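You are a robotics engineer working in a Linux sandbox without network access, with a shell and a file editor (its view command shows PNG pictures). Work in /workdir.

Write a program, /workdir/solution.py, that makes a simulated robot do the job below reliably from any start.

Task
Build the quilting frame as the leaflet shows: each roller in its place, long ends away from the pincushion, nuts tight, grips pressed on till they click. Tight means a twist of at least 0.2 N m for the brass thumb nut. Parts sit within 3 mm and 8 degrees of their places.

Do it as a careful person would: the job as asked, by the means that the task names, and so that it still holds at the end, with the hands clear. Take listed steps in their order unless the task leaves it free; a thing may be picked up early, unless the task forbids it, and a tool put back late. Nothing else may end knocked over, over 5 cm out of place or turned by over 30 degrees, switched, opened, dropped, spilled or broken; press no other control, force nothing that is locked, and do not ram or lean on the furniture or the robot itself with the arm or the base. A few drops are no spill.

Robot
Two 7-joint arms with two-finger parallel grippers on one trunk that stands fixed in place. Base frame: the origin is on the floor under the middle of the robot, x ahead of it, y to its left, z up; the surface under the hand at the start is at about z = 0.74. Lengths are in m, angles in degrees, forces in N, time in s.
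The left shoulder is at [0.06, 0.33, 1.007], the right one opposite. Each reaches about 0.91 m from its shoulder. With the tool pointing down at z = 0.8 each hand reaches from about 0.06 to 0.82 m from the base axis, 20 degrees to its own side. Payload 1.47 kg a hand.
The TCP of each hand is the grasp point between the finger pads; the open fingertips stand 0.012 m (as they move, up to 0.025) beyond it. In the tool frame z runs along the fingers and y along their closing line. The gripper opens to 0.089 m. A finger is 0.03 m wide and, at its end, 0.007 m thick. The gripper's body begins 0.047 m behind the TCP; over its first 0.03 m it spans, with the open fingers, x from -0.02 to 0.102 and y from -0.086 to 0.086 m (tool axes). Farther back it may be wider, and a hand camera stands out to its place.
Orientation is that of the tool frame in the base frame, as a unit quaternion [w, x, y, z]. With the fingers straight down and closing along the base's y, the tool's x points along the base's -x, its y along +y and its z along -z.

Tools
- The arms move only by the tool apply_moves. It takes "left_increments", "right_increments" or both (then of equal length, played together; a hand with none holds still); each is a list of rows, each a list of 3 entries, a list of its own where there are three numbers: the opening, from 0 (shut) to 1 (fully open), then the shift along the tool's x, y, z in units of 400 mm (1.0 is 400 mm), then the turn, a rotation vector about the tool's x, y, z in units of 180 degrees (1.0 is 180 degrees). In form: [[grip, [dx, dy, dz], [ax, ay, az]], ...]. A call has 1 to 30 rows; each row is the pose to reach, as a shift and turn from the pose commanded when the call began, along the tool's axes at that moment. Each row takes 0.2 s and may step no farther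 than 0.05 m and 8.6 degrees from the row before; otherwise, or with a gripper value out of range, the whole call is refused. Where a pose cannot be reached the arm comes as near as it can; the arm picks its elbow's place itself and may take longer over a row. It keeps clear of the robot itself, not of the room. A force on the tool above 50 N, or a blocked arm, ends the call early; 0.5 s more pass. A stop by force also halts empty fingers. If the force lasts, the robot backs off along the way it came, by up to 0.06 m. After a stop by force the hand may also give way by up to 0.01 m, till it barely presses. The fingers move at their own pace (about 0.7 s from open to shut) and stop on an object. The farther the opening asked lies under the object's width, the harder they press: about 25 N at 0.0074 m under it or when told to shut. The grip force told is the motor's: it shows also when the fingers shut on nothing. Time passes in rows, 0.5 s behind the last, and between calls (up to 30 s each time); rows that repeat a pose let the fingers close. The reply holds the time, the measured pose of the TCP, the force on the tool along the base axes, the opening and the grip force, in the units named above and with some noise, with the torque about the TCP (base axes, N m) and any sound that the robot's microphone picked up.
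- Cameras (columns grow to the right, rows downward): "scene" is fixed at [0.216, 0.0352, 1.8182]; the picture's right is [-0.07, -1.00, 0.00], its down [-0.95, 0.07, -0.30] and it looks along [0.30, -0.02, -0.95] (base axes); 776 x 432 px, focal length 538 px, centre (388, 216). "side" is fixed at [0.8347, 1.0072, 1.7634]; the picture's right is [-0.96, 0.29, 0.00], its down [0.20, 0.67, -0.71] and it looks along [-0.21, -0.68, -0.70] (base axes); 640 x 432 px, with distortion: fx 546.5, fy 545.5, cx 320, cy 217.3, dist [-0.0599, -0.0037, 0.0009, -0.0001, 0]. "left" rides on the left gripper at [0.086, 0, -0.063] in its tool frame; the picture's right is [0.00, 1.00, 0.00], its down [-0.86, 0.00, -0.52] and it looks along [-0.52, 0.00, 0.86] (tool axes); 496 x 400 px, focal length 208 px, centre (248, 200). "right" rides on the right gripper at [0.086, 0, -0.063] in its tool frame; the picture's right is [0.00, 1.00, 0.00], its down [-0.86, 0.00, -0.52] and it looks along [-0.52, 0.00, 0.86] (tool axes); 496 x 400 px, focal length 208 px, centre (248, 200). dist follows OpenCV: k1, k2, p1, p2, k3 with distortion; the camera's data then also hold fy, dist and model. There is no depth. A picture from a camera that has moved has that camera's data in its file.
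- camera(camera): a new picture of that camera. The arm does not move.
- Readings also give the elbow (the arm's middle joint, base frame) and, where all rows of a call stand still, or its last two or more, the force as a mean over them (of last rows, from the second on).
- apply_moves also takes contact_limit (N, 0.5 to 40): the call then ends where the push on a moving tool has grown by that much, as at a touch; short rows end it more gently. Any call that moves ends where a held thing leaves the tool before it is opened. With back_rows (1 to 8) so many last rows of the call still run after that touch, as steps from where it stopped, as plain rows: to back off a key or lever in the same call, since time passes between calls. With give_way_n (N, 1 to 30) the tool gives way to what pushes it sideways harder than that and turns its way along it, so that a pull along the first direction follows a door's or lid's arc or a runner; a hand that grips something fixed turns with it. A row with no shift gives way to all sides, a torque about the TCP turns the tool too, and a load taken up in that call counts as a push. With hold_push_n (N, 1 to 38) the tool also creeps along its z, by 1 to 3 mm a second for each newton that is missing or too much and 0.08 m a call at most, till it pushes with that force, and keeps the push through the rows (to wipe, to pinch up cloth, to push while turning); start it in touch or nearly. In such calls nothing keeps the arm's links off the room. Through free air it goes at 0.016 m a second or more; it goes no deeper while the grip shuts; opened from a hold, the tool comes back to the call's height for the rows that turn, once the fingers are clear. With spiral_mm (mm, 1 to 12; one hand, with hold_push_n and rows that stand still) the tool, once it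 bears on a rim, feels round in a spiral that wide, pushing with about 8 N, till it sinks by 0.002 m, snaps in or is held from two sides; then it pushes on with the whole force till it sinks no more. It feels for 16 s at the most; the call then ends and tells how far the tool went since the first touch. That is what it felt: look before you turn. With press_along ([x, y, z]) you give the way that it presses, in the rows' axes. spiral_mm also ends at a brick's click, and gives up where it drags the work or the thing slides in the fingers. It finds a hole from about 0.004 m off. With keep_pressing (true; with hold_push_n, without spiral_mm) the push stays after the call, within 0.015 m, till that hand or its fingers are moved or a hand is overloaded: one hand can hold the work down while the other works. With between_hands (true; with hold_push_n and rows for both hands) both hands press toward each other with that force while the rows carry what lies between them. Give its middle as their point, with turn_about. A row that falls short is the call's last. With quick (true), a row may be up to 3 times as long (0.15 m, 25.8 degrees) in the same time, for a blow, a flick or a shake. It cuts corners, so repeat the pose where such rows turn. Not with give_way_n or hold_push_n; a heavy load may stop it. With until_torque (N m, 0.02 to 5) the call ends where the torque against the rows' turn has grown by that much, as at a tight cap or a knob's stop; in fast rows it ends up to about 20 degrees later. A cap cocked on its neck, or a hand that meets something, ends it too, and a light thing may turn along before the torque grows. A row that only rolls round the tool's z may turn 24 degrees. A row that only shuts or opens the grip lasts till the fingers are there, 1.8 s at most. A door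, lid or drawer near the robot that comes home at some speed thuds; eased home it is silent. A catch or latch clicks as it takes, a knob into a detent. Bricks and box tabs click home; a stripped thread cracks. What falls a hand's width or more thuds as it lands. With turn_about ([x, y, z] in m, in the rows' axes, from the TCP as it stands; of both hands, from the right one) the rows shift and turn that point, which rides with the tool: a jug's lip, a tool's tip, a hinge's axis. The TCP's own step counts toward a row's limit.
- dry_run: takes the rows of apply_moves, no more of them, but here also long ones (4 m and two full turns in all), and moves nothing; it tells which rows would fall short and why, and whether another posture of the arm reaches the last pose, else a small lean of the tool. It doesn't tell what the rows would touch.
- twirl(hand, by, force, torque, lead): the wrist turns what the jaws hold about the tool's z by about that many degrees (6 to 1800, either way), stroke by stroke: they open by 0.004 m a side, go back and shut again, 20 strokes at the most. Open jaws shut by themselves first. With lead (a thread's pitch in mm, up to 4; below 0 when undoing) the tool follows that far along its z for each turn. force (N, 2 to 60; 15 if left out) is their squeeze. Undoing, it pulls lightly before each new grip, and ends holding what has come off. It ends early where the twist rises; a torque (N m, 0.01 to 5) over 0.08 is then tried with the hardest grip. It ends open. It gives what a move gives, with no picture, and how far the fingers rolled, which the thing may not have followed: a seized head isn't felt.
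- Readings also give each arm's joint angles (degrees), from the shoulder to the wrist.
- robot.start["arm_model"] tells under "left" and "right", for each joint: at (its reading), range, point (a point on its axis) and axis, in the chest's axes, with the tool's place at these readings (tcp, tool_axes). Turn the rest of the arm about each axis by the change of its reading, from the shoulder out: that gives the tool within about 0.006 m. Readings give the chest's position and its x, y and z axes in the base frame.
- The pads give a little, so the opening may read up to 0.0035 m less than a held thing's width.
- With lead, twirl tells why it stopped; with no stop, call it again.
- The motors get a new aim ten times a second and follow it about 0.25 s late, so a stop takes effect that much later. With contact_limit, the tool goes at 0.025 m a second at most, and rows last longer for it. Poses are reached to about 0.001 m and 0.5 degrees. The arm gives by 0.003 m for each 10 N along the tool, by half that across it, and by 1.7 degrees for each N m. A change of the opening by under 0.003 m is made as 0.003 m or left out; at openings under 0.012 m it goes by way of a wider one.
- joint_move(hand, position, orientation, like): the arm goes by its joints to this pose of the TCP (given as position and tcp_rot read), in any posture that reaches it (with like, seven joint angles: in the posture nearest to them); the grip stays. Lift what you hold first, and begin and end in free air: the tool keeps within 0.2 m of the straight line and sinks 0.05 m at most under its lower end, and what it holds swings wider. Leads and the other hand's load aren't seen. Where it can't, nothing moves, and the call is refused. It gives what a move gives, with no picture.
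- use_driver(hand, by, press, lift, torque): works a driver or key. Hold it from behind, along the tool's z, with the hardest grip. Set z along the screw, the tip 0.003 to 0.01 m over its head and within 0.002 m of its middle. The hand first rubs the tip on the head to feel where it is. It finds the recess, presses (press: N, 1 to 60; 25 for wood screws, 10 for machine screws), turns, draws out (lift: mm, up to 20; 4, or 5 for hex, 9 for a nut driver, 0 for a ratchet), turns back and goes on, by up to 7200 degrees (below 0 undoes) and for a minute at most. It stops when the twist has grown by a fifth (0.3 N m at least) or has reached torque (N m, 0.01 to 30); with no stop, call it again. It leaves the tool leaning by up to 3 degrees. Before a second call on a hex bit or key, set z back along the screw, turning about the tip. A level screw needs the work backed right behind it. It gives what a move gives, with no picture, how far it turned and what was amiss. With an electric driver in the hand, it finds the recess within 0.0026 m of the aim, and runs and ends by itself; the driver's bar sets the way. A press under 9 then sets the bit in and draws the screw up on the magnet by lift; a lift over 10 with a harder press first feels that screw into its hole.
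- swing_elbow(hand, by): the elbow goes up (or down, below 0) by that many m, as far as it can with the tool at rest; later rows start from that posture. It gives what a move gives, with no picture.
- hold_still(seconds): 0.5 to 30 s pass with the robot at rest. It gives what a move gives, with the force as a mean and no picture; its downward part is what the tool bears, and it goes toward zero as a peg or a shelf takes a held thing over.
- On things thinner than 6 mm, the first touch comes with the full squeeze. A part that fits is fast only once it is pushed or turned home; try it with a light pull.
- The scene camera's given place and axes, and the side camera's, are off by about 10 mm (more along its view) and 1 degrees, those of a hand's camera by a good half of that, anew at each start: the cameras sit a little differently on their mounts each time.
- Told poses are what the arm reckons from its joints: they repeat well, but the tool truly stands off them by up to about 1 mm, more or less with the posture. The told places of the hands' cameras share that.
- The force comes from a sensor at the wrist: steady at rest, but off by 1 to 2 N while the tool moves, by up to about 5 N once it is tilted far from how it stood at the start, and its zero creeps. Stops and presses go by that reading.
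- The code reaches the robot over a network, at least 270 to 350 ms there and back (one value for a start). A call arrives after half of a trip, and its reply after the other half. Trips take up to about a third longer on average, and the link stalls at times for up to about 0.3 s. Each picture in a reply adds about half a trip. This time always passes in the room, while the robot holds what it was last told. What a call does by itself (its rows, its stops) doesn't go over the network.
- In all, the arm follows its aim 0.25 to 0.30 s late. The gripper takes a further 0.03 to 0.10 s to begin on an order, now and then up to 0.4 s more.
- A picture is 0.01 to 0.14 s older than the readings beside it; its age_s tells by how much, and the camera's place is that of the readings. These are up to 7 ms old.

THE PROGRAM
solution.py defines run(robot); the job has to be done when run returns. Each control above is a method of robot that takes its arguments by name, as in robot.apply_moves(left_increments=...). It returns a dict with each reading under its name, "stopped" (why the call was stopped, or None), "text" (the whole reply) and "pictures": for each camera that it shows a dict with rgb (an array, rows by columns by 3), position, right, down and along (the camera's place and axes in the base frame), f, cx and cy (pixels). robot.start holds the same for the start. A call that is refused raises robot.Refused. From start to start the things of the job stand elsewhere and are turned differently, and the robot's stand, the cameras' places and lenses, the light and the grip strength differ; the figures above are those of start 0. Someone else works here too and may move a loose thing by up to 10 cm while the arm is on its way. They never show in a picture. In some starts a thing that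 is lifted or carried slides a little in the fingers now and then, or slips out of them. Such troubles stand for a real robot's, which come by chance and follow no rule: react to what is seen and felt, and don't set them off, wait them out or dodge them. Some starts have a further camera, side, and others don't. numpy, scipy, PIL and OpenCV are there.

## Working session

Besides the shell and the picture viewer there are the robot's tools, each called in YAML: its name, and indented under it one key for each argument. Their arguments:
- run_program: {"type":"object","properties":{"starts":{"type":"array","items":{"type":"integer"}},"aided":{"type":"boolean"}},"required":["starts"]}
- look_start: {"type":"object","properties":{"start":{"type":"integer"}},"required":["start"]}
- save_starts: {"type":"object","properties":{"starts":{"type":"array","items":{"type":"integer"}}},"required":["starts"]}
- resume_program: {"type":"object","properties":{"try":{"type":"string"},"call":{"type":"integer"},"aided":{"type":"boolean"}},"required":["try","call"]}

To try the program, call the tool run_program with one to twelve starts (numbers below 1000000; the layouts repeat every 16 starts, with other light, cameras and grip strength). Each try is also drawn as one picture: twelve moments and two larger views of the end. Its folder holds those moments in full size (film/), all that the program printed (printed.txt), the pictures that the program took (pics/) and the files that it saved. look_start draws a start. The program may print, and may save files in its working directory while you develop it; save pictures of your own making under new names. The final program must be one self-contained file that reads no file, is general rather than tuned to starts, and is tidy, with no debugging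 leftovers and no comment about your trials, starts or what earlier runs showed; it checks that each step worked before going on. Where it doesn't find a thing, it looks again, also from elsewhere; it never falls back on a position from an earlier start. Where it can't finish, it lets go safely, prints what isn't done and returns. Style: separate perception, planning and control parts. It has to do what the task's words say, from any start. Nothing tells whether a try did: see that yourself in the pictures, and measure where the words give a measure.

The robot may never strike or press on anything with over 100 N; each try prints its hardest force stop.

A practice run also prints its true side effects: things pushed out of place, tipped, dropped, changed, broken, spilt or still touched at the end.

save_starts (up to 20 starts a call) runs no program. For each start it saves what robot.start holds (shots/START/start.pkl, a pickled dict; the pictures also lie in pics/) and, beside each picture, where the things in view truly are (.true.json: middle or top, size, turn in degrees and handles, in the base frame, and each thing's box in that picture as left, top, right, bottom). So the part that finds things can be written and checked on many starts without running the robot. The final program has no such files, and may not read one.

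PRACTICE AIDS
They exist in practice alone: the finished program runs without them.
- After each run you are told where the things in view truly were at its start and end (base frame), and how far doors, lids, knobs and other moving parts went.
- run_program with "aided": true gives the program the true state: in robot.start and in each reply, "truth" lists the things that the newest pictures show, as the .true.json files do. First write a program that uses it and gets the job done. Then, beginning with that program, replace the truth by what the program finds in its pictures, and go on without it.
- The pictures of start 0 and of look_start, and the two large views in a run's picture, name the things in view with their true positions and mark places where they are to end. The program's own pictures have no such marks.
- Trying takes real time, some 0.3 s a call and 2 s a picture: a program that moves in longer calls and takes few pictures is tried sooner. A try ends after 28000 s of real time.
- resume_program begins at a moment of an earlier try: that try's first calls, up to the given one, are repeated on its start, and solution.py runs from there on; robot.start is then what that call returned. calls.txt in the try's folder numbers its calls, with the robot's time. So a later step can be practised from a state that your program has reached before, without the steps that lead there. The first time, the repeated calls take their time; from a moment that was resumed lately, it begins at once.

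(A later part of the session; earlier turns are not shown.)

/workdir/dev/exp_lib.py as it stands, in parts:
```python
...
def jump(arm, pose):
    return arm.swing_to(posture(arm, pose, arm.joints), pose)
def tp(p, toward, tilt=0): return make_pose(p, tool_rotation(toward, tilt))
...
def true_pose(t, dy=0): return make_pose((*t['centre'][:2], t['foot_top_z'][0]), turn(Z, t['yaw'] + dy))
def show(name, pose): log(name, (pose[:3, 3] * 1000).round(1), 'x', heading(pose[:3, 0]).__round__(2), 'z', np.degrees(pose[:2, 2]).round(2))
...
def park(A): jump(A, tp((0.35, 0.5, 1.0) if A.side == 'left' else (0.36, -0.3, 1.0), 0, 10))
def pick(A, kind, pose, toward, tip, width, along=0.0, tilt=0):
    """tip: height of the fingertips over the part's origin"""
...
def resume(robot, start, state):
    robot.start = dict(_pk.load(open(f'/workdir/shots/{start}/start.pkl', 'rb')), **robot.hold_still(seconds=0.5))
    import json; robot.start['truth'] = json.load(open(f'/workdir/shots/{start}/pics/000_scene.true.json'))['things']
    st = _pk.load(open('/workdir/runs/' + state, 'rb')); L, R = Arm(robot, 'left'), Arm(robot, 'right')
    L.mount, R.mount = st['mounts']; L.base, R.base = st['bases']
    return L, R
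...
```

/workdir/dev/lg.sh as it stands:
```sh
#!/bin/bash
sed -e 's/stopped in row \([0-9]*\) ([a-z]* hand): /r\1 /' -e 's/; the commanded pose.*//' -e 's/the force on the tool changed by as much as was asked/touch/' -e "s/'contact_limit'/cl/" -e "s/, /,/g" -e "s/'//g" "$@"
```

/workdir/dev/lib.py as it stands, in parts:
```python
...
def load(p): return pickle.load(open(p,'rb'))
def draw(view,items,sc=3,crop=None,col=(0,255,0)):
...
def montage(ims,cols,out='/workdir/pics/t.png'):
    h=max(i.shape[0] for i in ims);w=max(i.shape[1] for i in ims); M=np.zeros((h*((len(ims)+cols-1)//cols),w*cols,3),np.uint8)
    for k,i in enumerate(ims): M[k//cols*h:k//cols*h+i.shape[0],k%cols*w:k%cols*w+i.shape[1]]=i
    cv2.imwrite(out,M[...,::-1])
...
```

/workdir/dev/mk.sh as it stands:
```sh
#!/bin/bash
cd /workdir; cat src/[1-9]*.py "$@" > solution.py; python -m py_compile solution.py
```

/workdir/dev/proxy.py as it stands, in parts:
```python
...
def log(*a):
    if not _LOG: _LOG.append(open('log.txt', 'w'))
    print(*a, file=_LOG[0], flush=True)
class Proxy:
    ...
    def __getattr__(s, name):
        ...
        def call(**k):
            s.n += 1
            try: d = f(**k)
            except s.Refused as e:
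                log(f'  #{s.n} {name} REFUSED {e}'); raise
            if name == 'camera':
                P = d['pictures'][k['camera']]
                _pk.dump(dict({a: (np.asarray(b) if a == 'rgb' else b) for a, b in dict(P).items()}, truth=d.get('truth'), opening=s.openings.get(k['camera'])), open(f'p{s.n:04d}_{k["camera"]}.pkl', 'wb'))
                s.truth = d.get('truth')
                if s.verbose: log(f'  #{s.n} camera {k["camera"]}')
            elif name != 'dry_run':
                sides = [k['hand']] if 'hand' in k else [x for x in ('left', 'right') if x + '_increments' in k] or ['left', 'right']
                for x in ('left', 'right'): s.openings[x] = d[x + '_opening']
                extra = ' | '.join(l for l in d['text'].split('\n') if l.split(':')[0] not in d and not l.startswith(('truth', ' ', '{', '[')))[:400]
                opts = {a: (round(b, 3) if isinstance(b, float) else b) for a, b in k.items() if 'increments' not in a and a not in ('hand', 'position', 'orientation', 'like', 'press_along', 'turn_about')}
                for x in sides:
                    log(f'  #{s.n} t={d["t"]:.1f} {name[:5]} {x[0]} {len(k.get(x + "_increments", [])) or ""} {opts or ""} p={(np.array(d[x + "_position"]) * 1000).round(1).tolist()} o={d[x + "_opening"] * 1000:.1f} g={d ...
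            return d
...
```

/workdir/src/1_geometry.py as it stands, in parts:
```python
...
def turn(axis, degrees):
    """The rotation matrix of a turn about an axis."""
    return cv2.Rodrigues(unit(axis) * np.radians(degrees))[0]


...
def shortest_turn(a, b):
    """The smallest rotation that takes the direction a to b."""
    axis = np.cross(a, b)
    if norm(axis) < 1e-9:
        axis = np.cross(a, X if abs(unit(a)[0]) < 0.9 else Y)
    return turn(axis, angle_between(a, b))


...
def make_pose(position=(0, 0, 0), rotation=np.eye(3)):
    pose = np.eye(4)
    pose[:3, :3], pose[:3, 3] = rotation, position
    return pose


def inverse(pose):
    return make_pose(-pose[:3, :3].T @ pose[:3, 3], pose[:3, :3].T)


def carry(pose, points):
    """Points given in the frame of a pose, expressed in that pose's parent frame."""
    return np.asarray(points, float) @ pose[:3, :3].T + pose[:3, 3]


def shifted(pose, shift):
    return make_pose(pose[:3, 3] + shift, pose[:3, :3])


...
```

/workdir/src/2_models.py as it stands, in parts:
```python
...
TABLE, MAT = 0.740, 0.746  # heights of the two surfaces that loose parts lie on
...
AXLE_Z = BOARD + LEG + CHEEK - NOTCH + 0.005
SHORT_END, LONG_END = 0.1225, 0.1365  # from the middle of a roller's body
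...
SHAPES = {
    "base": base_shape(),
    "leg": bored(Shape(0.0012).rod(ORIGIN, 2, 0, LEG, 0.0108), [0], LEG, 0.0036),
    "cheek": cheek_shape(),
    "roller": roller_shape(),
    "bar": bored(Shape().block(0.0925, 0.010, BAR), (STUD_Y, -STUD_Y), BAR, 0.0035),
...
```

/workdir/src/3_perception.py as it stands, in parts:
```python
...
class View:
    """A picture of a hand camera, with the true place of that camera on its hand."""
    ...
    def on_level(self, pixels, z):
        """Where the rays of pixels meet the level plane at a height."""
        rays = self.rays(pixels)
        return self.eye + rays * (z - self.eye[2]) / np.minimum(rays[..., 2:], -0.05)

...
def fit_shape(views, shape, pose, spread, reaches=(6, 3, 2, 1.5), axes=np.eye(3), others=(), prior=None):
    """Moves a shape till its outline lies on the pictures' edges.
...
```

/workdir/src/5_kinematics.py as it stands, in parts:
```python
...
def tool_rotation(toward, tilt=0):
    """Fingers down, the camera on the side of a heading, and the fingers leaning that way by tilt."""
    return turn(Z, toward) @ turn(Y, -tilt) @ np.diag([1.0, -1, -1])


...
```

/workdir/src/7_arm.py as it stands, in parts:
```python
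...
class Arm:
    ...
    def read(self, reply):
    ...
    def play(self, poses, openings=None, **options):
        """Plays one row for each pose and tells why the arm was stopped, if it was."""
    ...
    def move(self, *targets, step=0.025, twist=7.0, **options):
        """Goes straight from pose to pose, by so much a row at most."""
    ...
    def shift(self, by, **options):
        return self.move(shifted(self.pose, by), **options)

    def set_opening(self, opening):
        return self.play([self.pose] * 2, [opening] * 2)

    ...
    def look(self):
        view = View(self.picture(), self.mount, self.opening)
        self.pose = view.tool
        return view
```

resume_program:
  try: "012_start2"
  call: 474
  aided: true

```text
start 2: the program ran to its end; ended at 1196 s after 61 calls; force stops 0; side effects: none; picture: runs/013_start2/film.png
truly, at the start (base frame, m): quilting frame base middle [0.557, 0.088, 0.807], turned -90.0 degrees; round leg middle [0.431, 0.204, 0.766], turned -137.0 degrees; round leg middle [0.318, 0.08, 0.76], turned -101.0 degrees; round leg middle [0.406, -0.13, 0.766], turned -43.0 degrees; round leg middle [0.426, 0.099, 0.766], turned -175.0 degrees; notched cheek middle [0.547, -0.147, 0.763], turned -90.0 degrees; top bar middle [0.654, -0.242, 0.752], turned 95.0 degrees; notched cheek middle [0.547, -0.2, 0.763], turned -90.0 degrees; top bar middle [0.547, -0.306, 0.752], turned -90.0 degrees; cloth roller middle [0.517, 0.379, 0.767], turned 90.0 degrees; cloth roller middle [0.517, 0.319, 0.767], turned 90.0 degrees; cloth roller middle [0.517, 0.439, 0.767], turned 90.0 degrees; pincushion middle [0.414, -0.047, 0.765], turned -90.0 degrees; brass thumb nut middle [0.315, 0.287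, 0.747], turned 0.0 degrees; brass thumb nut middle [0.356, 0.215, 0.753], turned -155.0 degrees; brass thumb nut middle [0.317, 0.131, 0.747], turned 4.0 degrees
truly, at the end (base frame, m): quilting frame base middle [0.555, 0.091, 0.807], turned -90.0 degrees; round leg middle [0.633, 0.171, 0.786], turned -60.0 degrees; round leg middle [0.476, -0.048, 0.786], turned -23.0 degrees; round leg middle [0.633, -0.049, 0.786], turned -114.0 degrees; notched cheek middle [0.556, 0.171, 0.823], turned -90.0 degrees; top bar middle [0.555, 0.171, 0.846], turned 89.0 degrees; notched cheek middle [0.554, -0.049, 0.823], turned -90.0 degrees; top bar middle [0.555, -0.049, 0.846], turned -90.0 degrees; cloth roller middle [0.51, 0.053, 0.833], turned 0.0 degrees; cloth roller middle [0.555, 0.053, 0.833], turned 0.0 degrees; cloth roller middle [0.601, 0.054, 0.833], turned -1.0 degrees; pincushion middle [0.415, -0.048, 0.765], turned -90.0 degrees; brass thumb nut middle [0.315, 0.287, 0.747], turned 0.0 degrees; brass thumb nut middle [0.478, 0.171, 0.859], turned 71.0 degrees; brass thumb nut middle [0.317, 0.131, 0.747], turned 4.0 degrees; brass thumb nut middle [0.354, 0.033, 0.753], turned -154.0 degrees
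```

```bash
cd /workdir; dev/lg.sh runs/013_start2/log.txt | grep -v "hold_ r\|camera\|l 12  p\|l 2  p" | sed -e 's/p=\[[^]]*\]//' -e 's/the torque grew.*//' -e 's/0.807.*0.859//' | cut -c1-330
```

```text
  #1 t=985.2 hold_ l  {seconds: 0.5}  o=35.5 g=0.1 F=[-0.5,0.1,0.0] T=[-0.02,-0.06,-0.01]  
  #3 t=987.5 apply l 1   o=35.5 g=0.0 F=[-0.5,0.5,0.4] T=[-0.06,-0.07,-0.01]  
  #4 t=990.1 joint l    o=35.5 g=0.1 F=[-0.7,-0.1,0.0] T=[0.02,-0.09,-0.01]  
  #5 t=991.5 apply l 3   o=35.5 g=0.1 F=[-0.8,0.5,-0.1] T=[-0.07,-0.12,-0.01]  
  #6 t=999.4 twirl l  {by: -90,force: 60,torque: 2}  o=38.1 g=0.0 F=[-0.6,-0.1,0.1] T=[0.02,-0.09,-0.01]  
[fingers rolled: -90.0,strokes: 2]
truth [([0.555,0.092,],67.0,0)]
  #8 t=1011.3 twirl l  {by: 180,torque: 0.1,lead: 1.0}  o=38.1 g=0.0 F=[-0.6,-0.1,-0.2] T=[0.02,-0.09,-0.01] STOP the twist at the wrist rose to the torque asked for 
[fingers rolled: 0.0,strokes: 2]
truth [([0.555,0.092,],67.0,0)]
  #10 t=1023.5 twirl l  {by: 180,torque: 0.15,lead: 1.0}  o=38.1 g=0.1 F=[-0.2,-0.3,0.1] T=[0.05,-0.02,0.0] STOP the twist at the wrist rose to the torque asked for 
[fingers rolled: 0.0,strokes: 2]
truth [([0.555,0.092,],67.0,0)]
  #12 t=1035.8 twirl l  {by: 180,torque: 0.2,lead: 1.0}  o=38.1 g=0.0 F=[-0.4,-0.3,0.1] T=[0.05,-0.06,-0.01] STOP the twist at the wrist rose to the torque asked for 
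[fingers rolled: 1.0,strokes: 2]
truth [([0.555,0.092,],67.0,0)]
  #14 t=1046.0 twirl l  {by: 180,torque: 0.25,lead: 1.0}  o=38.1 g=0.0 F=[-0.8,0.3,0.2] T=[-0.04,-0.12,-0.01]  
[fingers rolled: 180.0,strokes: 2]
truth [([0.555,0.092,],67.0,0)]
  #16 t=1079.3 twirl l  {by: 180,torque: 0.3,lead: 1.0}  o=38.4 g=0.1 F=[-0.6,-0.2,-0.1] T=[0.03,-0.09,-0.01] STOP the twist at the wrist rose to the torque asked for 
[fingers rolled: 104.0,strokes: 5]
truth [([0.555,0.092,],66.0,0)]
  #18 t=1098.5 twirl l  {by: 180,torque: 0.35,lead: 1.0}  o=38.1 g=0.1 F=[-0.5,-0.1,-0.1] T=[0.02,-0.06,-0.01]  
[fingers rolled: 180.0,strokes: 3]
truth [([0.555,0.092,],65.0,0)]
  #20 t=1115.9 twirl l  {by: 180,torque: 0.4,lead: 1.0}  o=38.1 g=0.1 F=[-0.6,-0.1,-0.1] T=[0.01,-0.07,-0.01]  
[fingers rolled: 180.0,strokes: 3]
truth [([0.555,0.091,],62.0,0)]
  #22 t=1124.2 twirl l  {by: -90,force: 60,torque: 2}  o=38.4 g=0.0 F=[-0.3,0.1,-0.1] T=[-0.02,-0.05,-0.01]  
[fingers rolled: -90.0,strokes: 2]
truth [([0.554,0.092,],116.0,0)]
  #25 t=1127.4 apply l 3   o=35.2 g=0.1 F=[-0.5,0.2,0.0] T=[-0.03,-0.08,-0.01]  
  #26 t=1129.3 joint l    o=35.2 g=0.1 F=[-0.3,-0.4,0.1] T=[0.06,0.0,0.02]  
  #27 t=1130.8 apply l 3   o=35.2 g=0.0 F=[-0.4,-0.1,0.0] T=[0.03,-0.01,0.0]  
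  #30 t=1138.4 apply l 10 {quick: False}  o=25.2 g=28.2 F=[-2.8,1.2,0.4] T=[-0.03,0.17,0.22]  
truth [([0.555,0.092,],88.0,0)]
  #34 t=1146.8 apply l 10 {quick: False}  o=25.2 g=27.7 F=[1.2,-2.2,0.0] T=[0.1,-0.11,0.27]  
truth [([0.554,0.092,],87.0,0)]
  #38 t=1155.5 apply l 10 {quick: False}  o=25.2 g=27.5 F=[1.0,1.6,0.1] T=[0.02,-0.01,0.25]  
truth [([0.554,0.092,],86.0,0)]
  #42 t=1163.6 apply l 10 {quick: False}  o=25.2 g=28.1 F=[0.9,1.6,0.0] T=[-0.01,0.01,0.25]  
truth [([0.554,0.092,],86.0,0)]
  #46 t=1170.7 apply l 4 {quick: True}  o=26.0 g=28.0 F=[0.9,1.5,0.4] T=[-0.03,0.05,0.13]  
truth [([0.554,0.092,],74.0,0)]
  #50 t=1178.2 apply l 4 {quick: True}  o=26.0 g=27.4 F=[0.5,1.0,-0.1] T=[0.05,-0.04,0.21]  
truth [([0.554,0.092,],72.0,0)]
  #54 t=1185.2 apply l 4 {quick: True}  o=26.0 g=27.9 F=[0.4,0.9,0.1] T=[0.04,0.04,0.21]  
truth [([0.555,0.091,],71.0,0)]
  #58 t=1192.2 apply l 4 {quick: True}  o=26.0 g=27.8 F=[-1.7,3.9,0.0] T=[0.07,-0.03,0.21]  
truth [([0.555,0.091,],71.0,0)]
  #61 t=1196.1 apply l 3   o=36.0 g=0.1 F=[-0.7,0.0,0.2] T=[0.0,-0.04,0.01]  
```

```bash
cd /workdir; cat > dev/exp1.py <<'E'
def run(robot):
    robot = Proxy(robot); L, R = resume(robot, 2, '006_start2/state.pkl'); park(L)
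    base = make_pose((0.555, 0.091, MAT), turn(Z, -90)); A = R; A.asked_opening = 0.05
    jump(A, tp((0.40, -0.2, 0.93), 0, 10)); v = A.look()
    grips = [t for t in robot.truth if 'grip' in t['name']]; log(grips)
    g = grips[0]; tilt = -15
    held = pick(A, 'grip', true_pose(g), 0, 0.0105, 0.032, tilt=tilt)
    axle = carry(base, (0.030 + LONG_END, 0, AXLE_Z)); out = base[:3, 0]
    Rm = tool_rotation(90, 90 + tilt)
    def tool(held):
        R_ = shortest_turn(Rm @ held[:3, 2], out) @ Rm
        return make_pose(axle - R_ @ held[:3, 3], R_)
    t = tool(held); jump(A, shifted(t, 0.05 * out + 0.09 * Z)); A.move(shifted(t, 0.018 * out)); robot.hold_still(seconds=0.5); v = A.look()
    log([(t['name'], t['centre'], t['tilt']) for t in robot.truth if 'grip' in t['name'] or 'roller' in t['name']])
    f = fit_shape([v], SHAPES['grip'], v.tool @ held, np.array([0.001, 0.001, 0.0005, 0.5, 1, 0.5]), (3, 2, 1.5, 1.5), v.tool[:3, :3]); show('grip %.2f' % f.support, f.pose); log(f.pose[:3, 2])
    held = inverse(v.tool) @ f.pose
    r = fit_shape([v], SHAPES['roller'], base @ make_pose((0.030, 0, AXLE_Z)), np.array([0.003, 0.003, 0.0001, 0.05, 0.05, 0.5]), (3, 2, 1.5, 1.5), others=[(SHAPES['grip'], f.pose)]); show('roller %.2f' % r.support, r.pose)
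    axle = carry(r.pose, LONG_END * X); t = tool(held); log('touch expected', t[:3, 3] * 1000)
    jump(L, tp(carry(base, (0.030 - SHORT_END - 0.022, 0, 0.17)), 90)); L.set_opening(0)
    L.move(tp(carry(base, (0.030 - SHORT_END - 0.022, 0, AXLE_Z - 0.007 + 0.023)), 90), contact_limit=4); L.shift(0.010 * out, step=0.001, contact_limit=2); L.look()
    log('READY')
    A.move(shifted(t, 0.003 * out), step=0.005); A.look()
    for lim in (3, 6, 10, 15, 20, 26):
        A.move(shifted(t, -0.030 * out), step=0.001, contact_limit=lim); A.look()
        log([(t['name'], t['centre'], t['tilt']) for t in robot.truth if 'grip' in t['name'] or 'base' in t['name']])
        if 'click' in A.text: break
    A.set_opening(0.04); A.shift(0.03 * out); A.look()
    log([(t['name'], t['centre'], t['tilt']) for t in robot.truth if 'grip' in t['name'] or 'base' in t['name'] or 'roller' in t['name']])
E
dev/mk.sh dev/proxy.py dev/exp_lib.py dev/exp1.py; tail -1 runs/013_start2/calls.txt
```

```text
535 1196.1 s apply_moves
```

resume_program:
  try: "013_start2"
  call: 535
  aided: true

```text
start 2: the program crashed; ended at 1202 s after 4 calls; force stops 0; side effects: none; picture: runs/014_start2/film.png
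truly, at the start (base frame, m): quilting frame base middle [0.557, 0.088, 0.807], turned -90.0 degrees; round leg middle [0.431, 0.204, 0.766], turned -137.0 degrees; round leg middle [0.318, 0.08, 0.76], turned -101.0 degrees; round leg middle [0.406, -0.13, 0.766], turned -43.0 degrees; round leg middle [0.426, 0.099, 0.766], turned -175.0 degrees; notched cheek middle [0.547, -0.147, 0.763], turned -90.0 degrees; top bar middle [0.654, -0.242, 0.752], turned 95.0 degrees; notched cheek middle [0.547, -0.2, 0.763], turned -90.0 degrees; top bar middle [0.547, -0.306, 0.752], turned -90.0 degrees; cloth roller middle [0.517, 0.379, 0.767], turned 90.0 degrees; cloth roller middle [0.517, 0.319, 0.767], turned 90.0 degrees; cloth roller middle [0.517, 0.439, 0.767], turned 90.0 degrees; pincushion middle [0.414, -0.047, 0.765], turned -90.0 degrees; brass thumb nut middle [0.315, 0.287, 0.747], turned 0.0 degrees; brass thumb nut middle [0.356, 0.215, 0.753], turned -155.0 degrees; brass thumb nut middle [0.317, 0.131, 0.747], turned 4.0 degrees
truly, at the end (base frame, m): quilting frame base middle [0.555, 0.091, 0.807], turned -90.0 degrees; round leg middle [0.633, 0.171, 0.786], turned -60.0 degrees; round leg middle [0.476, -0.048, 0.786], turned -23.0 degrees; round leg middle [0.633, -0.049, 0.786], turned -114.0 degrees; round leg middle [0.478, 0.172, 0.786], turned -96.0 degrees; notched cheek middle [0.556, 0.171, 0.823], turned -90.0 degrees; top bar middle [0.555, 0.171, 0.846], turned 89.0 degrees; notched cheek middle [0.554, -0.049, 0.823], turned -90.0 degrees; top bar middle [0.555, -0.049, 0.846], turned -90.0 degrees; cloth roller middle [0.51, 0.053, 0.833], turned 0.0 degrees; cloth roller middle [0.555, 0.053, 0.833], turned 0.0 degrees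; cloth roller middle [0.601, 0.054, 0.833], turned -1.0 degrees; pincushion middle [0.415, -0.048, 0.765], turned -90.0 degrees; brass thumb nut middle [0.315, 0.287, 0.747], turned 0.0 degrees; brass thumb nut middle [0.478, 0.171, 0.859], turned 71.0 degrees; brass thumb nut middle [0.317, 0.131, 0.747], turned 4.0 degrees
Traceback (most recent call last):
  File "solution.py", line 804, in run
    g = grips[0]; tilt = -15
        ~~~~~^^^
IndexError: list index out of range
```

```bash
cd /workdir; dev/lg.sh runs/014_start2/log.txt | grep -v "hold_ " | cut -c1-430
```

```text
  #2 t=1200.2 joint l   p=[350.6,500.0,1000.6] o=36.0 g=0.0 F=[-0.9,-0.2,0.2] T=[0.04,-0.11,-0.01]  
  #3 t=1201.6 joint r   p=[400.3,-200.0,930.2] o=29.9 g=0.2 F=[-0.9,-0.3,0.1] T=[0.07,-0.12,0.03]  
  #4 camera right
[]
```

```bash
cd /workdir; python - <<'E'
exec(open('dev/lib.py').read())
st=load('runs/006_start2/state.pkl')
p=load('runs/014_start2/p0004_right.pkl'); print([(t['name'],t['centre']) for t in p['truth']]); v=View(p,st['mounts'][1],p['opening'])
m=(v.rgb.max(2)<60)&~ndimage.binary_dilation(v.fingers,iterations=3); l,n=ndimage.label(m)
for k in range(1,n+1):
    yx=np.argwhere(l==k)
    if len(yx)>100: print(len(yx),yx.mean(0)[::-1],v.on_level(yx.mean(0)[::-1],0.757))
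montage([draw(v,[],2)],1)
E
```

```text
[('quilting frame base', [0.555, 0.091, 0.807]), ('round leg', [0.633, 0.171, 0.786]), ('round leg', [0.476, -0.048, 0.786]), ('round leg', [0.633, -0.049, 0.786]), ('round leg', [0.478, 0.172, 0.786]), ('notched cheek', [0.556, 0.171, 0.823]), ('top bar', [0.555, 0.171, 0.846]), ('notched cheek', [0.554, -0.049, 0.823]), ('top bar', [0.555, -0.049, 0.846]), ('cloth roller', [0.51, 0.053, 0.833]), ('cloth roller', [0.555, 0.053, 0.833]), ('cloth roller', [0.601, 0.054, 0.833]), ('pincushion', [0.415, -0.048, 0.765]), ('brass thumb nut', [0.315, 0.287, 0.747]), ('brass thumb nut', [0.478, 0.171, 0.859]), ('brass thumb nut', [0.317, 0.131, 0.747])]
1850 [20.334 67.987] [0.518 0.025 0.757]
463 [ 91.847 112.151] [ 0.477 -0.036  0.757]
338 [326.55  181.142] [ 0.4   -0.299  0.757]
312 [103.497 206.077] [ 0.367 -0.022  0.757]
117 [266.932 229.598] [ 0.334 -0.229  0.757]
3179 [ 64.452 297.314] [0.217 0.075 0.757]
865 [374.564 303.394] [ 0.204 -0.401  0.757]
1430 [240.961 301.255] [ 0.208 -0.194  0.757]
```

View /workdir/pics/t.png

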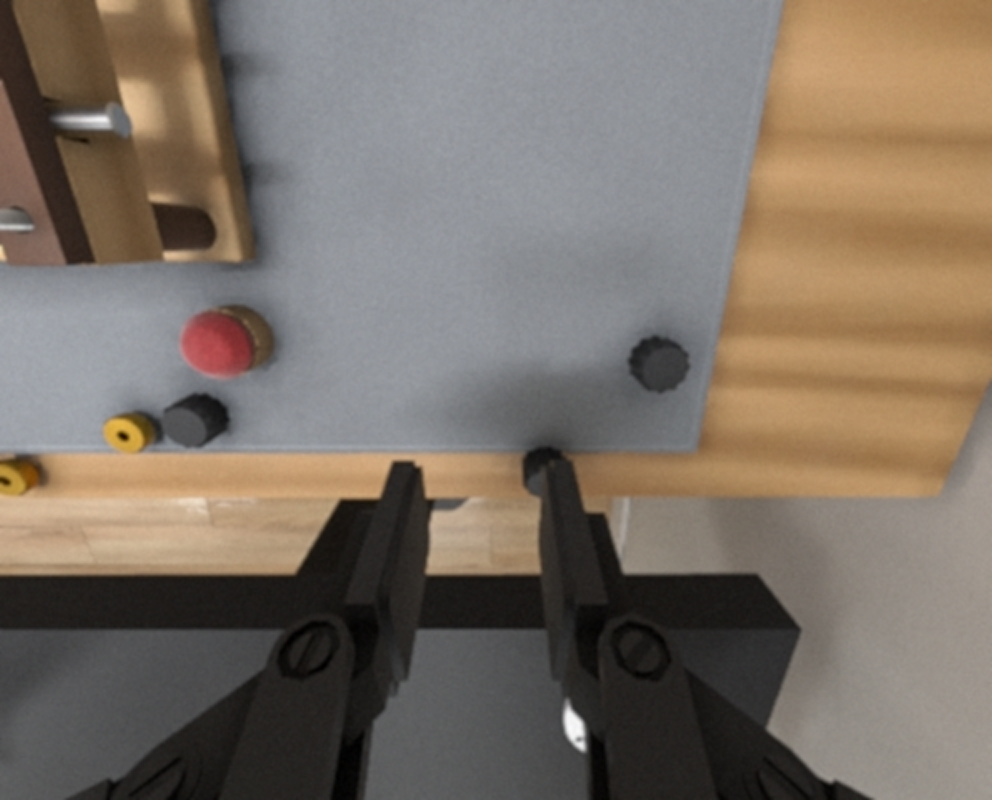

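```bash
cd /workdir; python - <<'E'
s=open('dev/exp1.py').read()
s=s.replace("g = grips[0]; tilt = -15","g = dict(centre=[0.400, -0.299, 0], foot_top_z=[MAT], yaw=0); tilt = -15")
s=s.replace("A.move(shifted(t, -0.030 * out), step=0.001, contact_limit=lim); A.look()","A.move(shifted(t, -0.030 * out), step=0.001, contact_limit=lim)")
s=s.replace("        log([(t['name'], t['centre'], t['tilt']) for t in robot.truth if 'grip' in t['name'] or 'base' in t['name']])\n","        text = A.text; robot.hold_still(seconds=0.5); A.look(); log([(t['centre']) for t in robot.truth if 'roller' in t['name'] or 'base' in t['name']])\n").replace("in A.text: break","in text: break")
open('dev/exp1.py','w').write(s)
E
dev/mk.sh dev/proxy.py dev/exp_lib.py dev/exp1.py
```

```text
(no output)
```

resume_program:
  try: "013_start2"
  call: 535
  aided: true

```text
start 2: the program ran to its end; ended at 1274 s after 44 calls; force stops 0; side effects: qf roller1 is still touched; picture: runs/015_start2/film.png
truly, at the start (base frame, m): quilting frame base middle [0.557, 0.088, 0.807], turned -90.0 degrees; round leg middle [0.431, 0.204, 0.766], turned -137.0 degrees; round leg middle [0.318, 0.08, 0.76], turned -101.0 degrees; round leg middle [0.406, -0.13, 0.766], turned -43.0 degrees; round leg middle [0.426, 0.099, 0.766], turned -175.0 degrees; notched cheek middle [0.547, -0.147, 0.763], turned -90.0 degrees; top bar middle [0.654, -0.242, 0.752], turned 95.0 degrees; notched cheek middle [0.547, -0.2, 0.763], turned -90.0 degrees; top bar middle [0.547, -0.306, 0.752], turned -90.0 degrees; cloth roller middle [0.517, 0.379, 0.767], turned 90.0 degrees; cloth roller middle [0.517, 0.319, 0.767], turned 90.0 degrees; cloth roller middle [0.517, 0.439, 0.767],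 turned 90.0 degrees; pincushion middle [0.414, -0.047, 0.765], turned -90.0 degrees; brass thumb nut middle [0.315, 0.287, 0.747], turned 0.0 degrees; brass thumb nut middle [0.356, 0.215, 0.753], turned -155.0 degrees; brass thumb nut middle [0.317, 0.131, 0.747], turned 4.0 degrees
truly, at the end (base frame, m): quilting frame base middle [0.556, 0.1, 0.807], turned -90.0 degrees; round leg middle [0.634, 0.18, 0.786], turned -59.0 degrees; round leg middle [0.478, -0.04, 0.786], turned -23.0 degrees; round leg middle [0.635, -0.04, 0.786], turned -114.0 degrees; round leg middle [0.478, 0.18, 0.786], turned -96.0 degrees; notched cheek middle [0.556, 0.18, 0.823], turned -90.0 degrees; top bar middle [0.555, 0.18, 0.846], turned 90.0 degrees; notched cheek middle [0.556, -0.041, 0.823], turned -90.0 degrees; top bar middle [0.556, -0.041, 0.846], turned -90.0 degrees; cloth roller middle [0.51, 0.064, 0.833], turned 0.0 degrees; cloth roller middle [0.555, 0.061, 0.833], turned 0.0 degrees; cloth roller middle [0.602, 0.062, 0.833], turned 0.0 degrees; pincushion middle [0.415, -0.047, 0.765], turned -90.0 degrees; brass thumb nut middle [0.315, 0.287, 0.747], turned 0.0 degrees; brass thumb nut middle [0.478, 0.18, 0.859], turned 72.0 degrees; brass thumb nut middle [0.317, 0.131, 0.747], turned 4.0 degrees
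```

```bash
cd /workdir; dev/lg.sh runs/015_start2/log.txt | cut -c1-330
```

```text
  #1 t=1197.4 hold_ l  {seconds: 0.5} p=[471.3,171.6,949.8] o=36.0 g=0.0 F=[-0.6,0.1,0.1] T=[-0.01,-0.04,0.01]  
  #1 t=1197.4 hold_ r  {seconds: 0.5} p=[360.6,-300.2,999.9] o=29.9 g=0.1 F=[-0.8,-0.1,0.4] T=[0.03,-0.1,0.02]  
  #2 t=1200.1 joint l   p=[350.8,499.7,1000.1] o=36.0 g=0.0 F=[-0.7,0.0,0.3] T=[0.0,-0.08,-0.01]  
  #3 t=1201.5 joint r   p=[399.8,-199.6,930.3] o=29.9 g=0.2 F=[-1.2,0.2,0.2] T=[0.01,-0.17,0.02]  
  #4 camera right
[]
  #5 t=1203.7 joint r   p=[406.6,-299.4,959.3] o=29.9 g=0.0 F=[-0.2,0.2,0.0] T=[-0.01,-0.01,0.03]  
  #6 t=1205.6 apply r 5  p=[406.1,-298.7,839.7] o=50.0 g=0.0 F=[-0.7,-0.1,0.1] T=[0.04,-0.09,0.01]  
  #7 camera right
grip 0.64 [ 399.2 -301.9  746. ] x -0.0 z [0.02 0.03]
  #8 t=1207.4 apply r 2  p=[405.2,-302.8,798.9] o=50.0 g=0.0 F=[-0.4,0.0,0.7] T=[0.02,-0.09,0.02]  
  #9 t=1209.1 apply r 1 {cl: 4} p=[405.3,-302.8,778.7] o=50.0 g=0.1 F=[-0.9,0.0,0.4] T=[0.03,-0.15,0.02]  
  #10 t=1210.6 apply r 2  p=[405.2,-302.8,778.8] o=31.6 g=28.1 F=[-0.6,-0.1,0.0] T=[0.03,-0.08,0.02]  
  #11 t=1212.1 apply r 3  p=[404.6,-302.8,788.6] o=31.6 g=27.3 F=[-0.4,-0.2,0.0] T=[0.05,-0.06,0.01]  
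  #12 t=1214.5 apply r 7  p=[405.2,-302.5,960.0] o=31.6 g=28.1 F=[-0.7,0.1,-0.1] T=[0.01,-0.09,0.02]  
  #13 t=1218.7 joint r   p=[555.4,-158.7,929.0] o=31.6 g=28.0 F=[-0.9,-0.6,-0.1] T=[0.03,-0.03,-0.11]  
  #14 t=1220.4 apply r 4  p=[555.7,-126.6,839.3] o=31.6 g=28.1 F=[-1.1,-0.9,0.5] T=[-0.04,-0.04,-0.16]  
  #15 t=1221.7 hold_ l  {seconds: 0.5} p=[351.0,499.5,999.8] o=36.0 g=0.1 F=[-0.7,0.1,0.4] T=[-0.01,-0.07,-0.01]  
  #15 t=1221.7 hold_ r  {seconds: 0.5} p=[555.3,-126.8,839.1] o=31.6 g=28.1 F=[-1.1,-0.4,0.0] T=[0.0,-0.04,-0.14]  
  #16 camera right
[(cloth roller,[0.51,0.053,0.833],90),(cloth roller,[0.555,0.053,0.833],90),(cloth roller,[0.601,0.054,0.833],90)]
grip 0.52 [554.8 -94.  832. ] x -81.27 z [  0.13 -57.3 ]
[ 0.0023 -1.     -0.0021]
roller 0.60 [552.4  63.2 833. ] x -89.89 z [ 0.   -0.01]
touch expected [ 552.8128 -105.8084  840.1937]
  #17 t=1226.4 joint l   p=[554.8,206.2,915.6] o=36.0 g=0.0 F=[-0.9,0.4,0.1] T=[-0.06,-0.12,0.0]  
  #18 t=1228.1 apply l 2  p=[554.7,205.6,915.9] o=0.0 g=22.4 F=[-0.7,0.1,0.3] T=[-0.02,-0.1,-0.01]  
  #19 t=1231.6 apply l 3 {cl: 4} p=[555.0,205.6,848.7] o=0.0 g=22.3 F=[-1.0,0.1,0.1] T=[-0.02,-0.15,0.0]  
  #20 t=1234.9 apply l 11 {cl: 2} p=[554.8,197.3,849.1] o=0.0 g=22.8 F=[-0.7,0.5,0.2] T=[-0.07,-0.1,-0.01] STOP r11 touch
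  #21 camera left
READY
  #22 t=1237.0 apply r 4  p=[552.5,-109.4,840.1] o=31.6 g=27.6 F=[-1.0,-0.2,0.0] T=[0.01,-0.04,-0.12]  
  #23 camera right
  #24 t=1240.1 apply r 30 {cl: 3} p=[553.3,-104.1,839.5] o=31.6 g=27.6 F=[-0.9,-0.1,-0.7] T=[0.02,-0.04,-0.12] STOP r8 touch
  #25 t=1241.5 hold_ l  {seconds: 0.5} p=[555.3,198.9,848.8] o=0.0 g=22.5 F=[-0.9,0.3,0.3] T=[-0.05,-0.13,-0.01]  
  #25 t=1241.5 hold_ r  {seconds: 0.5} p=[553.3,-104.4,840.3] o=31.6 g=28.3 F=[-1.1,-0.6,-1.0] T=[0.07,-0.05,-0.14]  
  #26 camera right
[[0.555,0.091,0.807],[0.51,0.053,0.833],[0.555,0.053,0.833],[0.601,0.054,0.833]]
  #27 t=1246.6 apply r 29 {cl: 6} p=[553.2,-92.5,839.8] o=31.6 g=28.1 F=[-1.1,-1.5,-0.8] T=[0.05,-0.05,-0.13] STOP r19 touch
  #28 t=1247.9 hold_ l  {seconds: 0.5} p=[555.4,199.9,848.8] o=0.0 g=22.2 F=[-1.0,0.9,0.2] T=[-0.07,-0.14,-0.02]  
  #28 t=1247.9 hold_ r  {seconds: 0.5} p=[552.3,-92.7,840.7] o=31.6 g=27.5 F=[-1.0,-1.4,-0.7] T=[0.0,-0.04,-0.12]  
  #29 camera right
[[0.555,0.091,0.807],[0.51,0.053,0.833],[0.555,0.055,0.833],[0.601,0.054,0.833]]
  #30 t=1251.4 apply r 17 {cl: 10} p=[554.2,-92.6,839.3] o=31.6 g=28.2 F=[-1.0,-2.9,-0.9] T=[0.02,-0.03,-0.1] STOP r10 touch
  #31 t=1252.8 hold_ l  {seconds: 0.5} p=[555.4,200.0,848.8] o=0.0 g=22.1 F=[-0.9,0.7,0.2] T=[-0.06,-0.12,-0.01]  
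  #31 t=1252.8 hold_ r  {seconds: 0.5} p=[553.3,-92.5,839.3] o=31.6 g=27.7 F=[-0.8,-2.2,-0.6] T=[0.04,-0.04,-0.12]  
  #32 camera right
[[0.555,0.091,0.807],[0.51,0.053,0.833],[0.555,0.055,0.833],[0.602,0.054,0.833]]
  #33 t=1257.8 apply r 17 {cl: 15} p=[554.2,-88.7,839.6] o=31.6 g=27.9 F=[-1.0,-0.8,-0.7] T=[0.0,-0.03,-0.09] STOP r17 touch
  #34 t=1259.2 hold_ l  {seconds: 0.5} p=[555.6,202.4,849.0] o=0.0 g=22.7 F=[-1.1,0.4,0.0] T=[-0.06,-0.15,-0.01]  
  #34 t=1259.2 hold_ r  {seconds: 0.5} p=[552.6,-89.2,839.5] o=31.6 g=28.2 F=[0.1,0.0,-0.5] T=[0.05,-0.04,-0.18]  
  #35 camera right
[[0.556,0.094,0.807],[0.51,0.055,0.833],[0.555,0.057,0.833],[0.601,0.057,0.833]]
  #36 t=1263.4 apply r 14 {cl: 20} p=[555.2,-87.3,838.8] o=31.6 g=27.9 F=[-3.0,-14.7,0.3] T=[0.04,-0.06,0.01]  
  #37 t=1264.7 hold_ l  {seconds: 0.5} p=[556.0,204.1,849.4] o=0.0 g=21.5 F=[-1.0,3.7,0.5] T=[0.0,-0.18,-0.01]  
  #37 t=1264.7 hold_ r  {seconds: 0.5} p=[555.3,-87.1,838.8] o=31.6 g=28.0 F=[-2.9,-14.4,0.2] T=[0.01,-0.05,0.0]  
  #38 camera right
[[0.556,0.095,0.807],[0.511,0.056,0.833],[0.556,0.059,0.833],[0.602,0.058,0.833]]
  #39 t=1268.3 apply r 11 {cl: 26} p=[555.2,-82.9,839.6] o=31.6 g=28.4 F=[-1.2,-20.3,-1.0] T=[-0.12,-0.05,-0.11]  
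  #40 t=1269.6 hold_ l  {seconds: 0.5} p=[556.4,207.9,849.6] o=0.0 g=22.4 F=[-1.0,8.9,1.6] T=[0.09,-0.12,-0.02]  
  #40 t=1269.6 hold_ r  {seconds: 0.5} p=[555.3,-82.7,839.2] o=31.6 g=27.6 F=[-1.3,-20.1,-1.3] T=[-0.07,-0.06,-0.13]  
  #41 camera right
[[0.556,0.099,0.807],[0.511,0.06,0.833],[0.557,0.063,0.834],[0.603,0.062,0.833]]
  #42 t=1272.3 apply r 2  p=[553.6,-74.7,841.5] o=35.5 g=1.9 F=[-1.9,-11.7,1.5] T=[0.16,-0.01,-0.06]  
  #43 t=1273.7 apply r 2  p=[551.2,-95.1,840.8] o=40.5 g=0.0 F=[-0.7,-0.4,-0.2] T=[0.05,-0.02,-0.08]  
  #44 camera right
[(quilting frame base,[0.556,0.1,0.807],0),(cloth roller,[0.51,0.064,0.833],90),(cloth roller,[0.555,0.061,0.833],90),(cloth roller,[0.602,0.062,0.833],90)]
```

```bash
cd /workdir; python - <<'E'
exec(open('dev/lib.py').read())
st=load('runs/006_start2/state.pkl'); ims=[]
for n in (16,23,29,41,44):
    p=load(f'runs/015_start2/p{n:04d}_right.pkl'); v=View(p,st['mounts'][1],p['opening'])
    ims.append(draw(v,[],3)[330:930,580:960])
montage(ims,5)
E
```

```text
(no output)
```

View /workdir/pics/t.png

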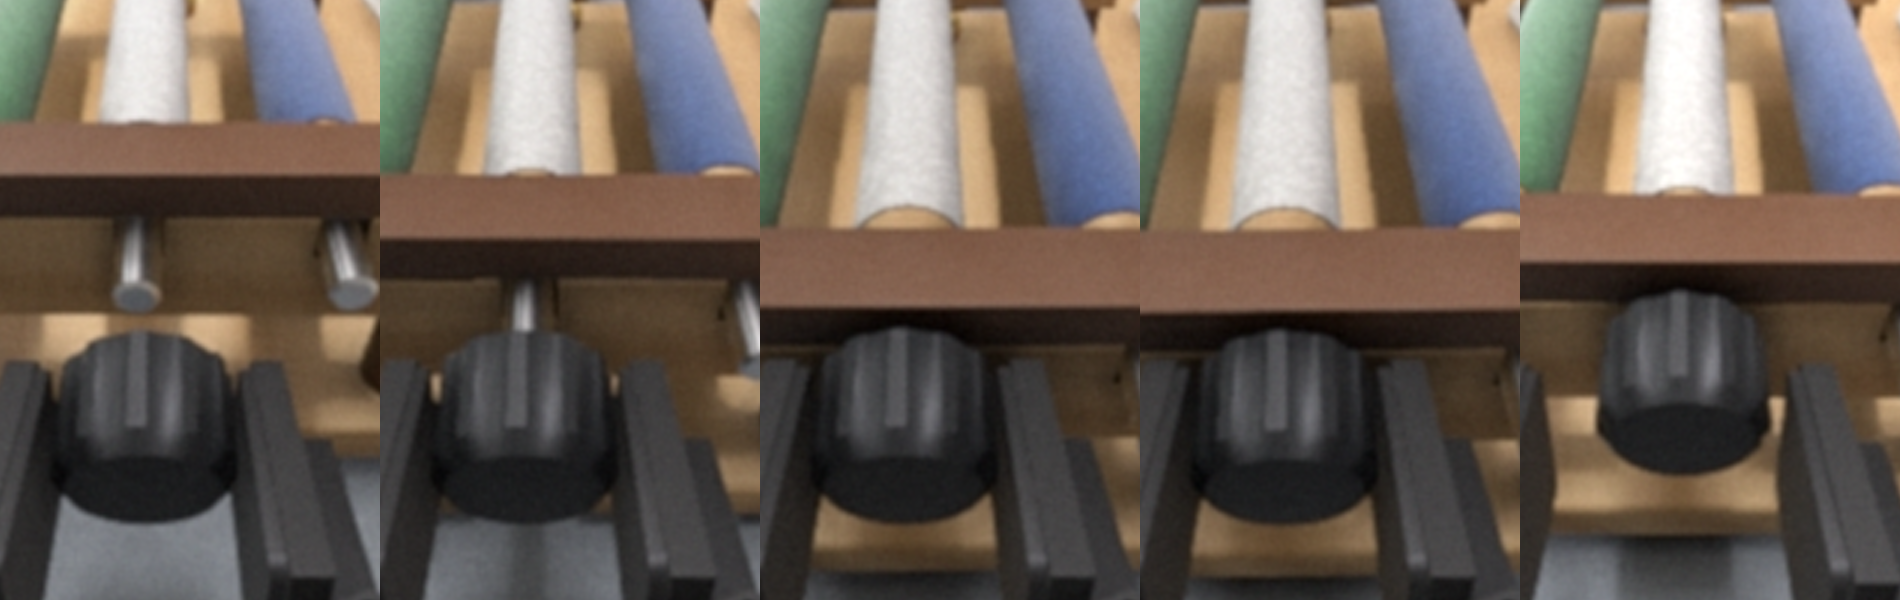

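```bash
cd /workdir; python - <<'E'
s=open('dev/proxy.py').read()
s=s.replace("""if l.split(':')[0] not in d and not l.startswith(('truth', ' ', '{', '[')))[:400]""","""if not l.startswith(('truth', ' ', '{', '[', 't:', 'left_', 'right_', 'chest', 'stopped', 'left joints allow', 'right joints allow')))[:400]""")
s=s.replace("""                if s.verbose: log(f'  #{s.n} camera {k["camera"]}')""","""                if s.verbose: log(f'  #{s.n} camera {k["camera"]}', *[l for l in d['text'].split('\\n') if 'sound' in l or 'click' in l or 'thud' in l])""")
open('dev/proxy.py','w').write(s)
E
cat > dev/exp1.py <<'E'
def run(robot):
    robot = Proxy(robot); L, R = resume(robot, 2, '006_start2/state.pkl'); A = R; out = -Y; A.asked_opening = L.asked_opening = 0
    def tr(): A.look(); log([(t['centre']) for t in robot.truth if 'roller' in t['name'] or 'base' in t['name']][::2])
    for f in (6, 10, 14, 18, 22, 26, 30):
        A.play([A.pose] * 15, hold_push_n=f, press_along=(A.pose[:3, :3].T @ -out).tolist()); tr()
        if f == 10: log(A.text)
    A.shift(0.012 * out, step=0.002); tr()
    A.shift(0.02 * out, step=0.002); tr()
E
dev/mk.sh dev/proxy.py dev/exp_lib.py dev/exp1.py; sed -n '564,565p' runs/015_start2/calls.txt
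```

```text
564 1248.3 s camera
565 1251.4 s apply_moves
```

resume_program:
  try: "015_start2"
  call: 564
  aided: true

```text
start 2: the program ran to its end; ended at 1287 s after 19 calls; force stops 0; side effects: qf roller1 is still touched; qf grip2 is still touched; picture: runs/016_start2/film.png
truly, at the start (base frame, m): quilting frame base middle [0.557, 0.088, 0.807], turned -90.0 degrees; round leg middle [0.431, 0.204, 0.766], turned -137.0 degrees; round leg middle [0.318, 0.08, 0.76], turned -101.0 degrees; round leg middle [0.406, -0.13, 0.766], turned -43.0 degrees; round leg middle [0.426, 0.099, 0.766], turned -175.0 degrees; notched cheek middle [0.547, -0.147, 0.763], turned -90.0 degrees; top bar middle [0.654, -0.242, 0.752], turned 95.0 degrees; notched cheek middle [0.547, -0.2, 0.763], turned -90.0 degrees; top bar middle [0.547, -0.306, 0.752], turned -90.0 degrees; cloth roller middle [0.517, 0.379, 0.767], turned 90.0 degrees; cloth roller middle [0.517, 0.319, 0.767], turned 90.0 degrees; cloth roller middle [0.517, 0.439, 0.767], turned 90.0 degrees; pincushion middle [0.414, -0.047, 0.765], turned -90.0 degrees; brass thumb nut middle [0.315, 0.287, 0.747], turned 0.0 degrees; brass thumb nut middle [0.356, 0.215, 0.753], turned -155.0 degrees; brass thumb nut middle [0.317, 0.131, 0.747], turned 4.0 degrees
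truly, at the end (base frame, m): quilting frame base middle [0.556, 0.099, 0.807], turned -90.0 degrees; round leg middle [0.634, 0.18, 0.786], turned -59.0 degrees; round leg middle [0.478, -0.041, 0.786], turned -23.0 degrees; round leg middle [0.635, -0.04, 0.786], turned -114.0 degrees; round leg middle [0.478, 0.18, 0.786], turned -96.0 degrees; notched cheek middle [0.556, 0.18, 0.823], turned -90.0 degrees; top bar middle [0.555, 0.179, 0.846], turned 90.0 degrees; notched cheek middle [0.556, -0.042, 0.823], turned -90.0 degrees; top bar middle [0.556, -0.042, 0.846], turned -90.0 degrees; cloth roller middle [0.511, 0.062, 0.833], turned 0.0 degrees; cloth roller middle [0.555, 0.06, 0.834], turned 0.0 degrees; cloth roller middle [0.602, 0.062, 0.833], turned 0.0 degrees; pincushion middle [0.415, -0.047, 0.765], turned -90.0 degrees; brass thumb nut middle [0.315, 0.287, 0.747], turned 0.0 degrees; brass thumb nut middle [0.478, 0.179, 0.859], turned 72.0 degrees; brass thumb nut middle [0.317, 0.131, 0.747], turned 4.0 degrees
```

```bash
cd /workdir; dev/lg.sh runs/016_start2/log.txt | grep -v "^left\|^right\|^chest" | cut -c1-330
```

```text
  #1 t=1249.8 hold_ l  {seconds: 0.5} p=[555.2,199.7,848.6] o=0.0 g=21.6 F=[-0.9,0.7,0.2] T=[-0.07,-0.14,-0.01]  
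  #1 t=1249.8 hold_ r  {seconds: 0.5} p=[552.5,-92.7,840.6] o=31.6 g=27.6 F=[-0.9,-1.5,-0.7] T=[0.01,-0.03,-0.1]  
  #2 t=1253.7 apply r 15 {hold_push_n: 6} p=[553.2,-92.3,840.3] o=31.6 g=27.6 F=[-1.0,-5.7,-1.2] T=[0.06,-0.03,-0.05]  
  #3 camera right
[[0.555,0.091,0.807],[0.555,0.055,0.833]]
  #4 t=1258.1 apply r 15 {hold_push_n: 10} p=[554.3,-92.0,839.6] o=31.6 g=27.9 F=[-1.2,-9.9,-0.9] T=[0.0,-0.03,-0.03]  
  #5 camera right
[[0.555,0.091,0.807],[0.556,0.055,0.833]]
t: 1258.1
  #6 t=1262.4 apply r 15 {hold_push_n: 14} p=[554.8,-91.3,839.5] o=31.6 g=28.1 F=[-1.5,-13.6,-0.3] T=[-0.01,-0.02,-0.02]  
  #7 camera right
[[0.555,0.092,0.807],[0.556,0.056,0.833]]
  #8 t=1266.8 apply r 15 {hold_push_n: 18} p=[555.8,-87.5,839.4] o=31.6 g=27.4 F=[-1.7,-17.6,-0.8] T=[-0.04,-0.04,-0.02]  heard: snap
  #9 camera right
[[0.556,0.094,0.807],[0.557,0.059,0.833]]
  #10 t=1271.2 apply r 15 {hold_push_n: 22} p=[557.1,-84.6,839.3] o=31.6 g=28.4 F=[-1.4,-21.7,-0.3] T=[-0.09,-0.05,-0.05]  
  #11 camera right
[[0.557,0.096,0.807],[0.558,0.061,0.834]]
  #12 t=1275.6 apply r 15 {hold_push_n: 26} p=[558.2,-78.4,839.5] o=32.0 g=27.7 F=[-1.8,-25.1,0.5] T=[-0.09,-0.02,-0.03]  
  #13 camera right
[[0.557,0.1,0.807],[0.558,0.064,0.834]]
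  #14 t=1280.0 apply r 15 {hold_push_n: 30} p=[558.5,-72.6,839.4] o=32.0 g=27.7 F=[-2.2,-30.3,1.5] T=[-0.04,-0.02,0.25]  
  #15 camera right
[[0.557,0.103,0.807],[0.559,0.067,0.833]]
  #16 t=1282.6 apply r 6  p=[555.9,-73.6,839.7] o=31.6 g=28.1 F=[0.2,-16.4,-1.3] T=[-0.1,-0.04,-0.16]  
  #17 camera right
[[0.557,0.103,0.807],[0.557,0.066,0.833]]
  #18 t=1286.1 apply r 11  p=[553.3,-79.7,841.3] o=31.6 g=27.6 F=[2.1,0.5,-0.3] T=[-0.05,-0.05,-0.36]  
  #19 camera right
[[0.556,0.099,0.807],[0.555,0.06,0.834]]
```

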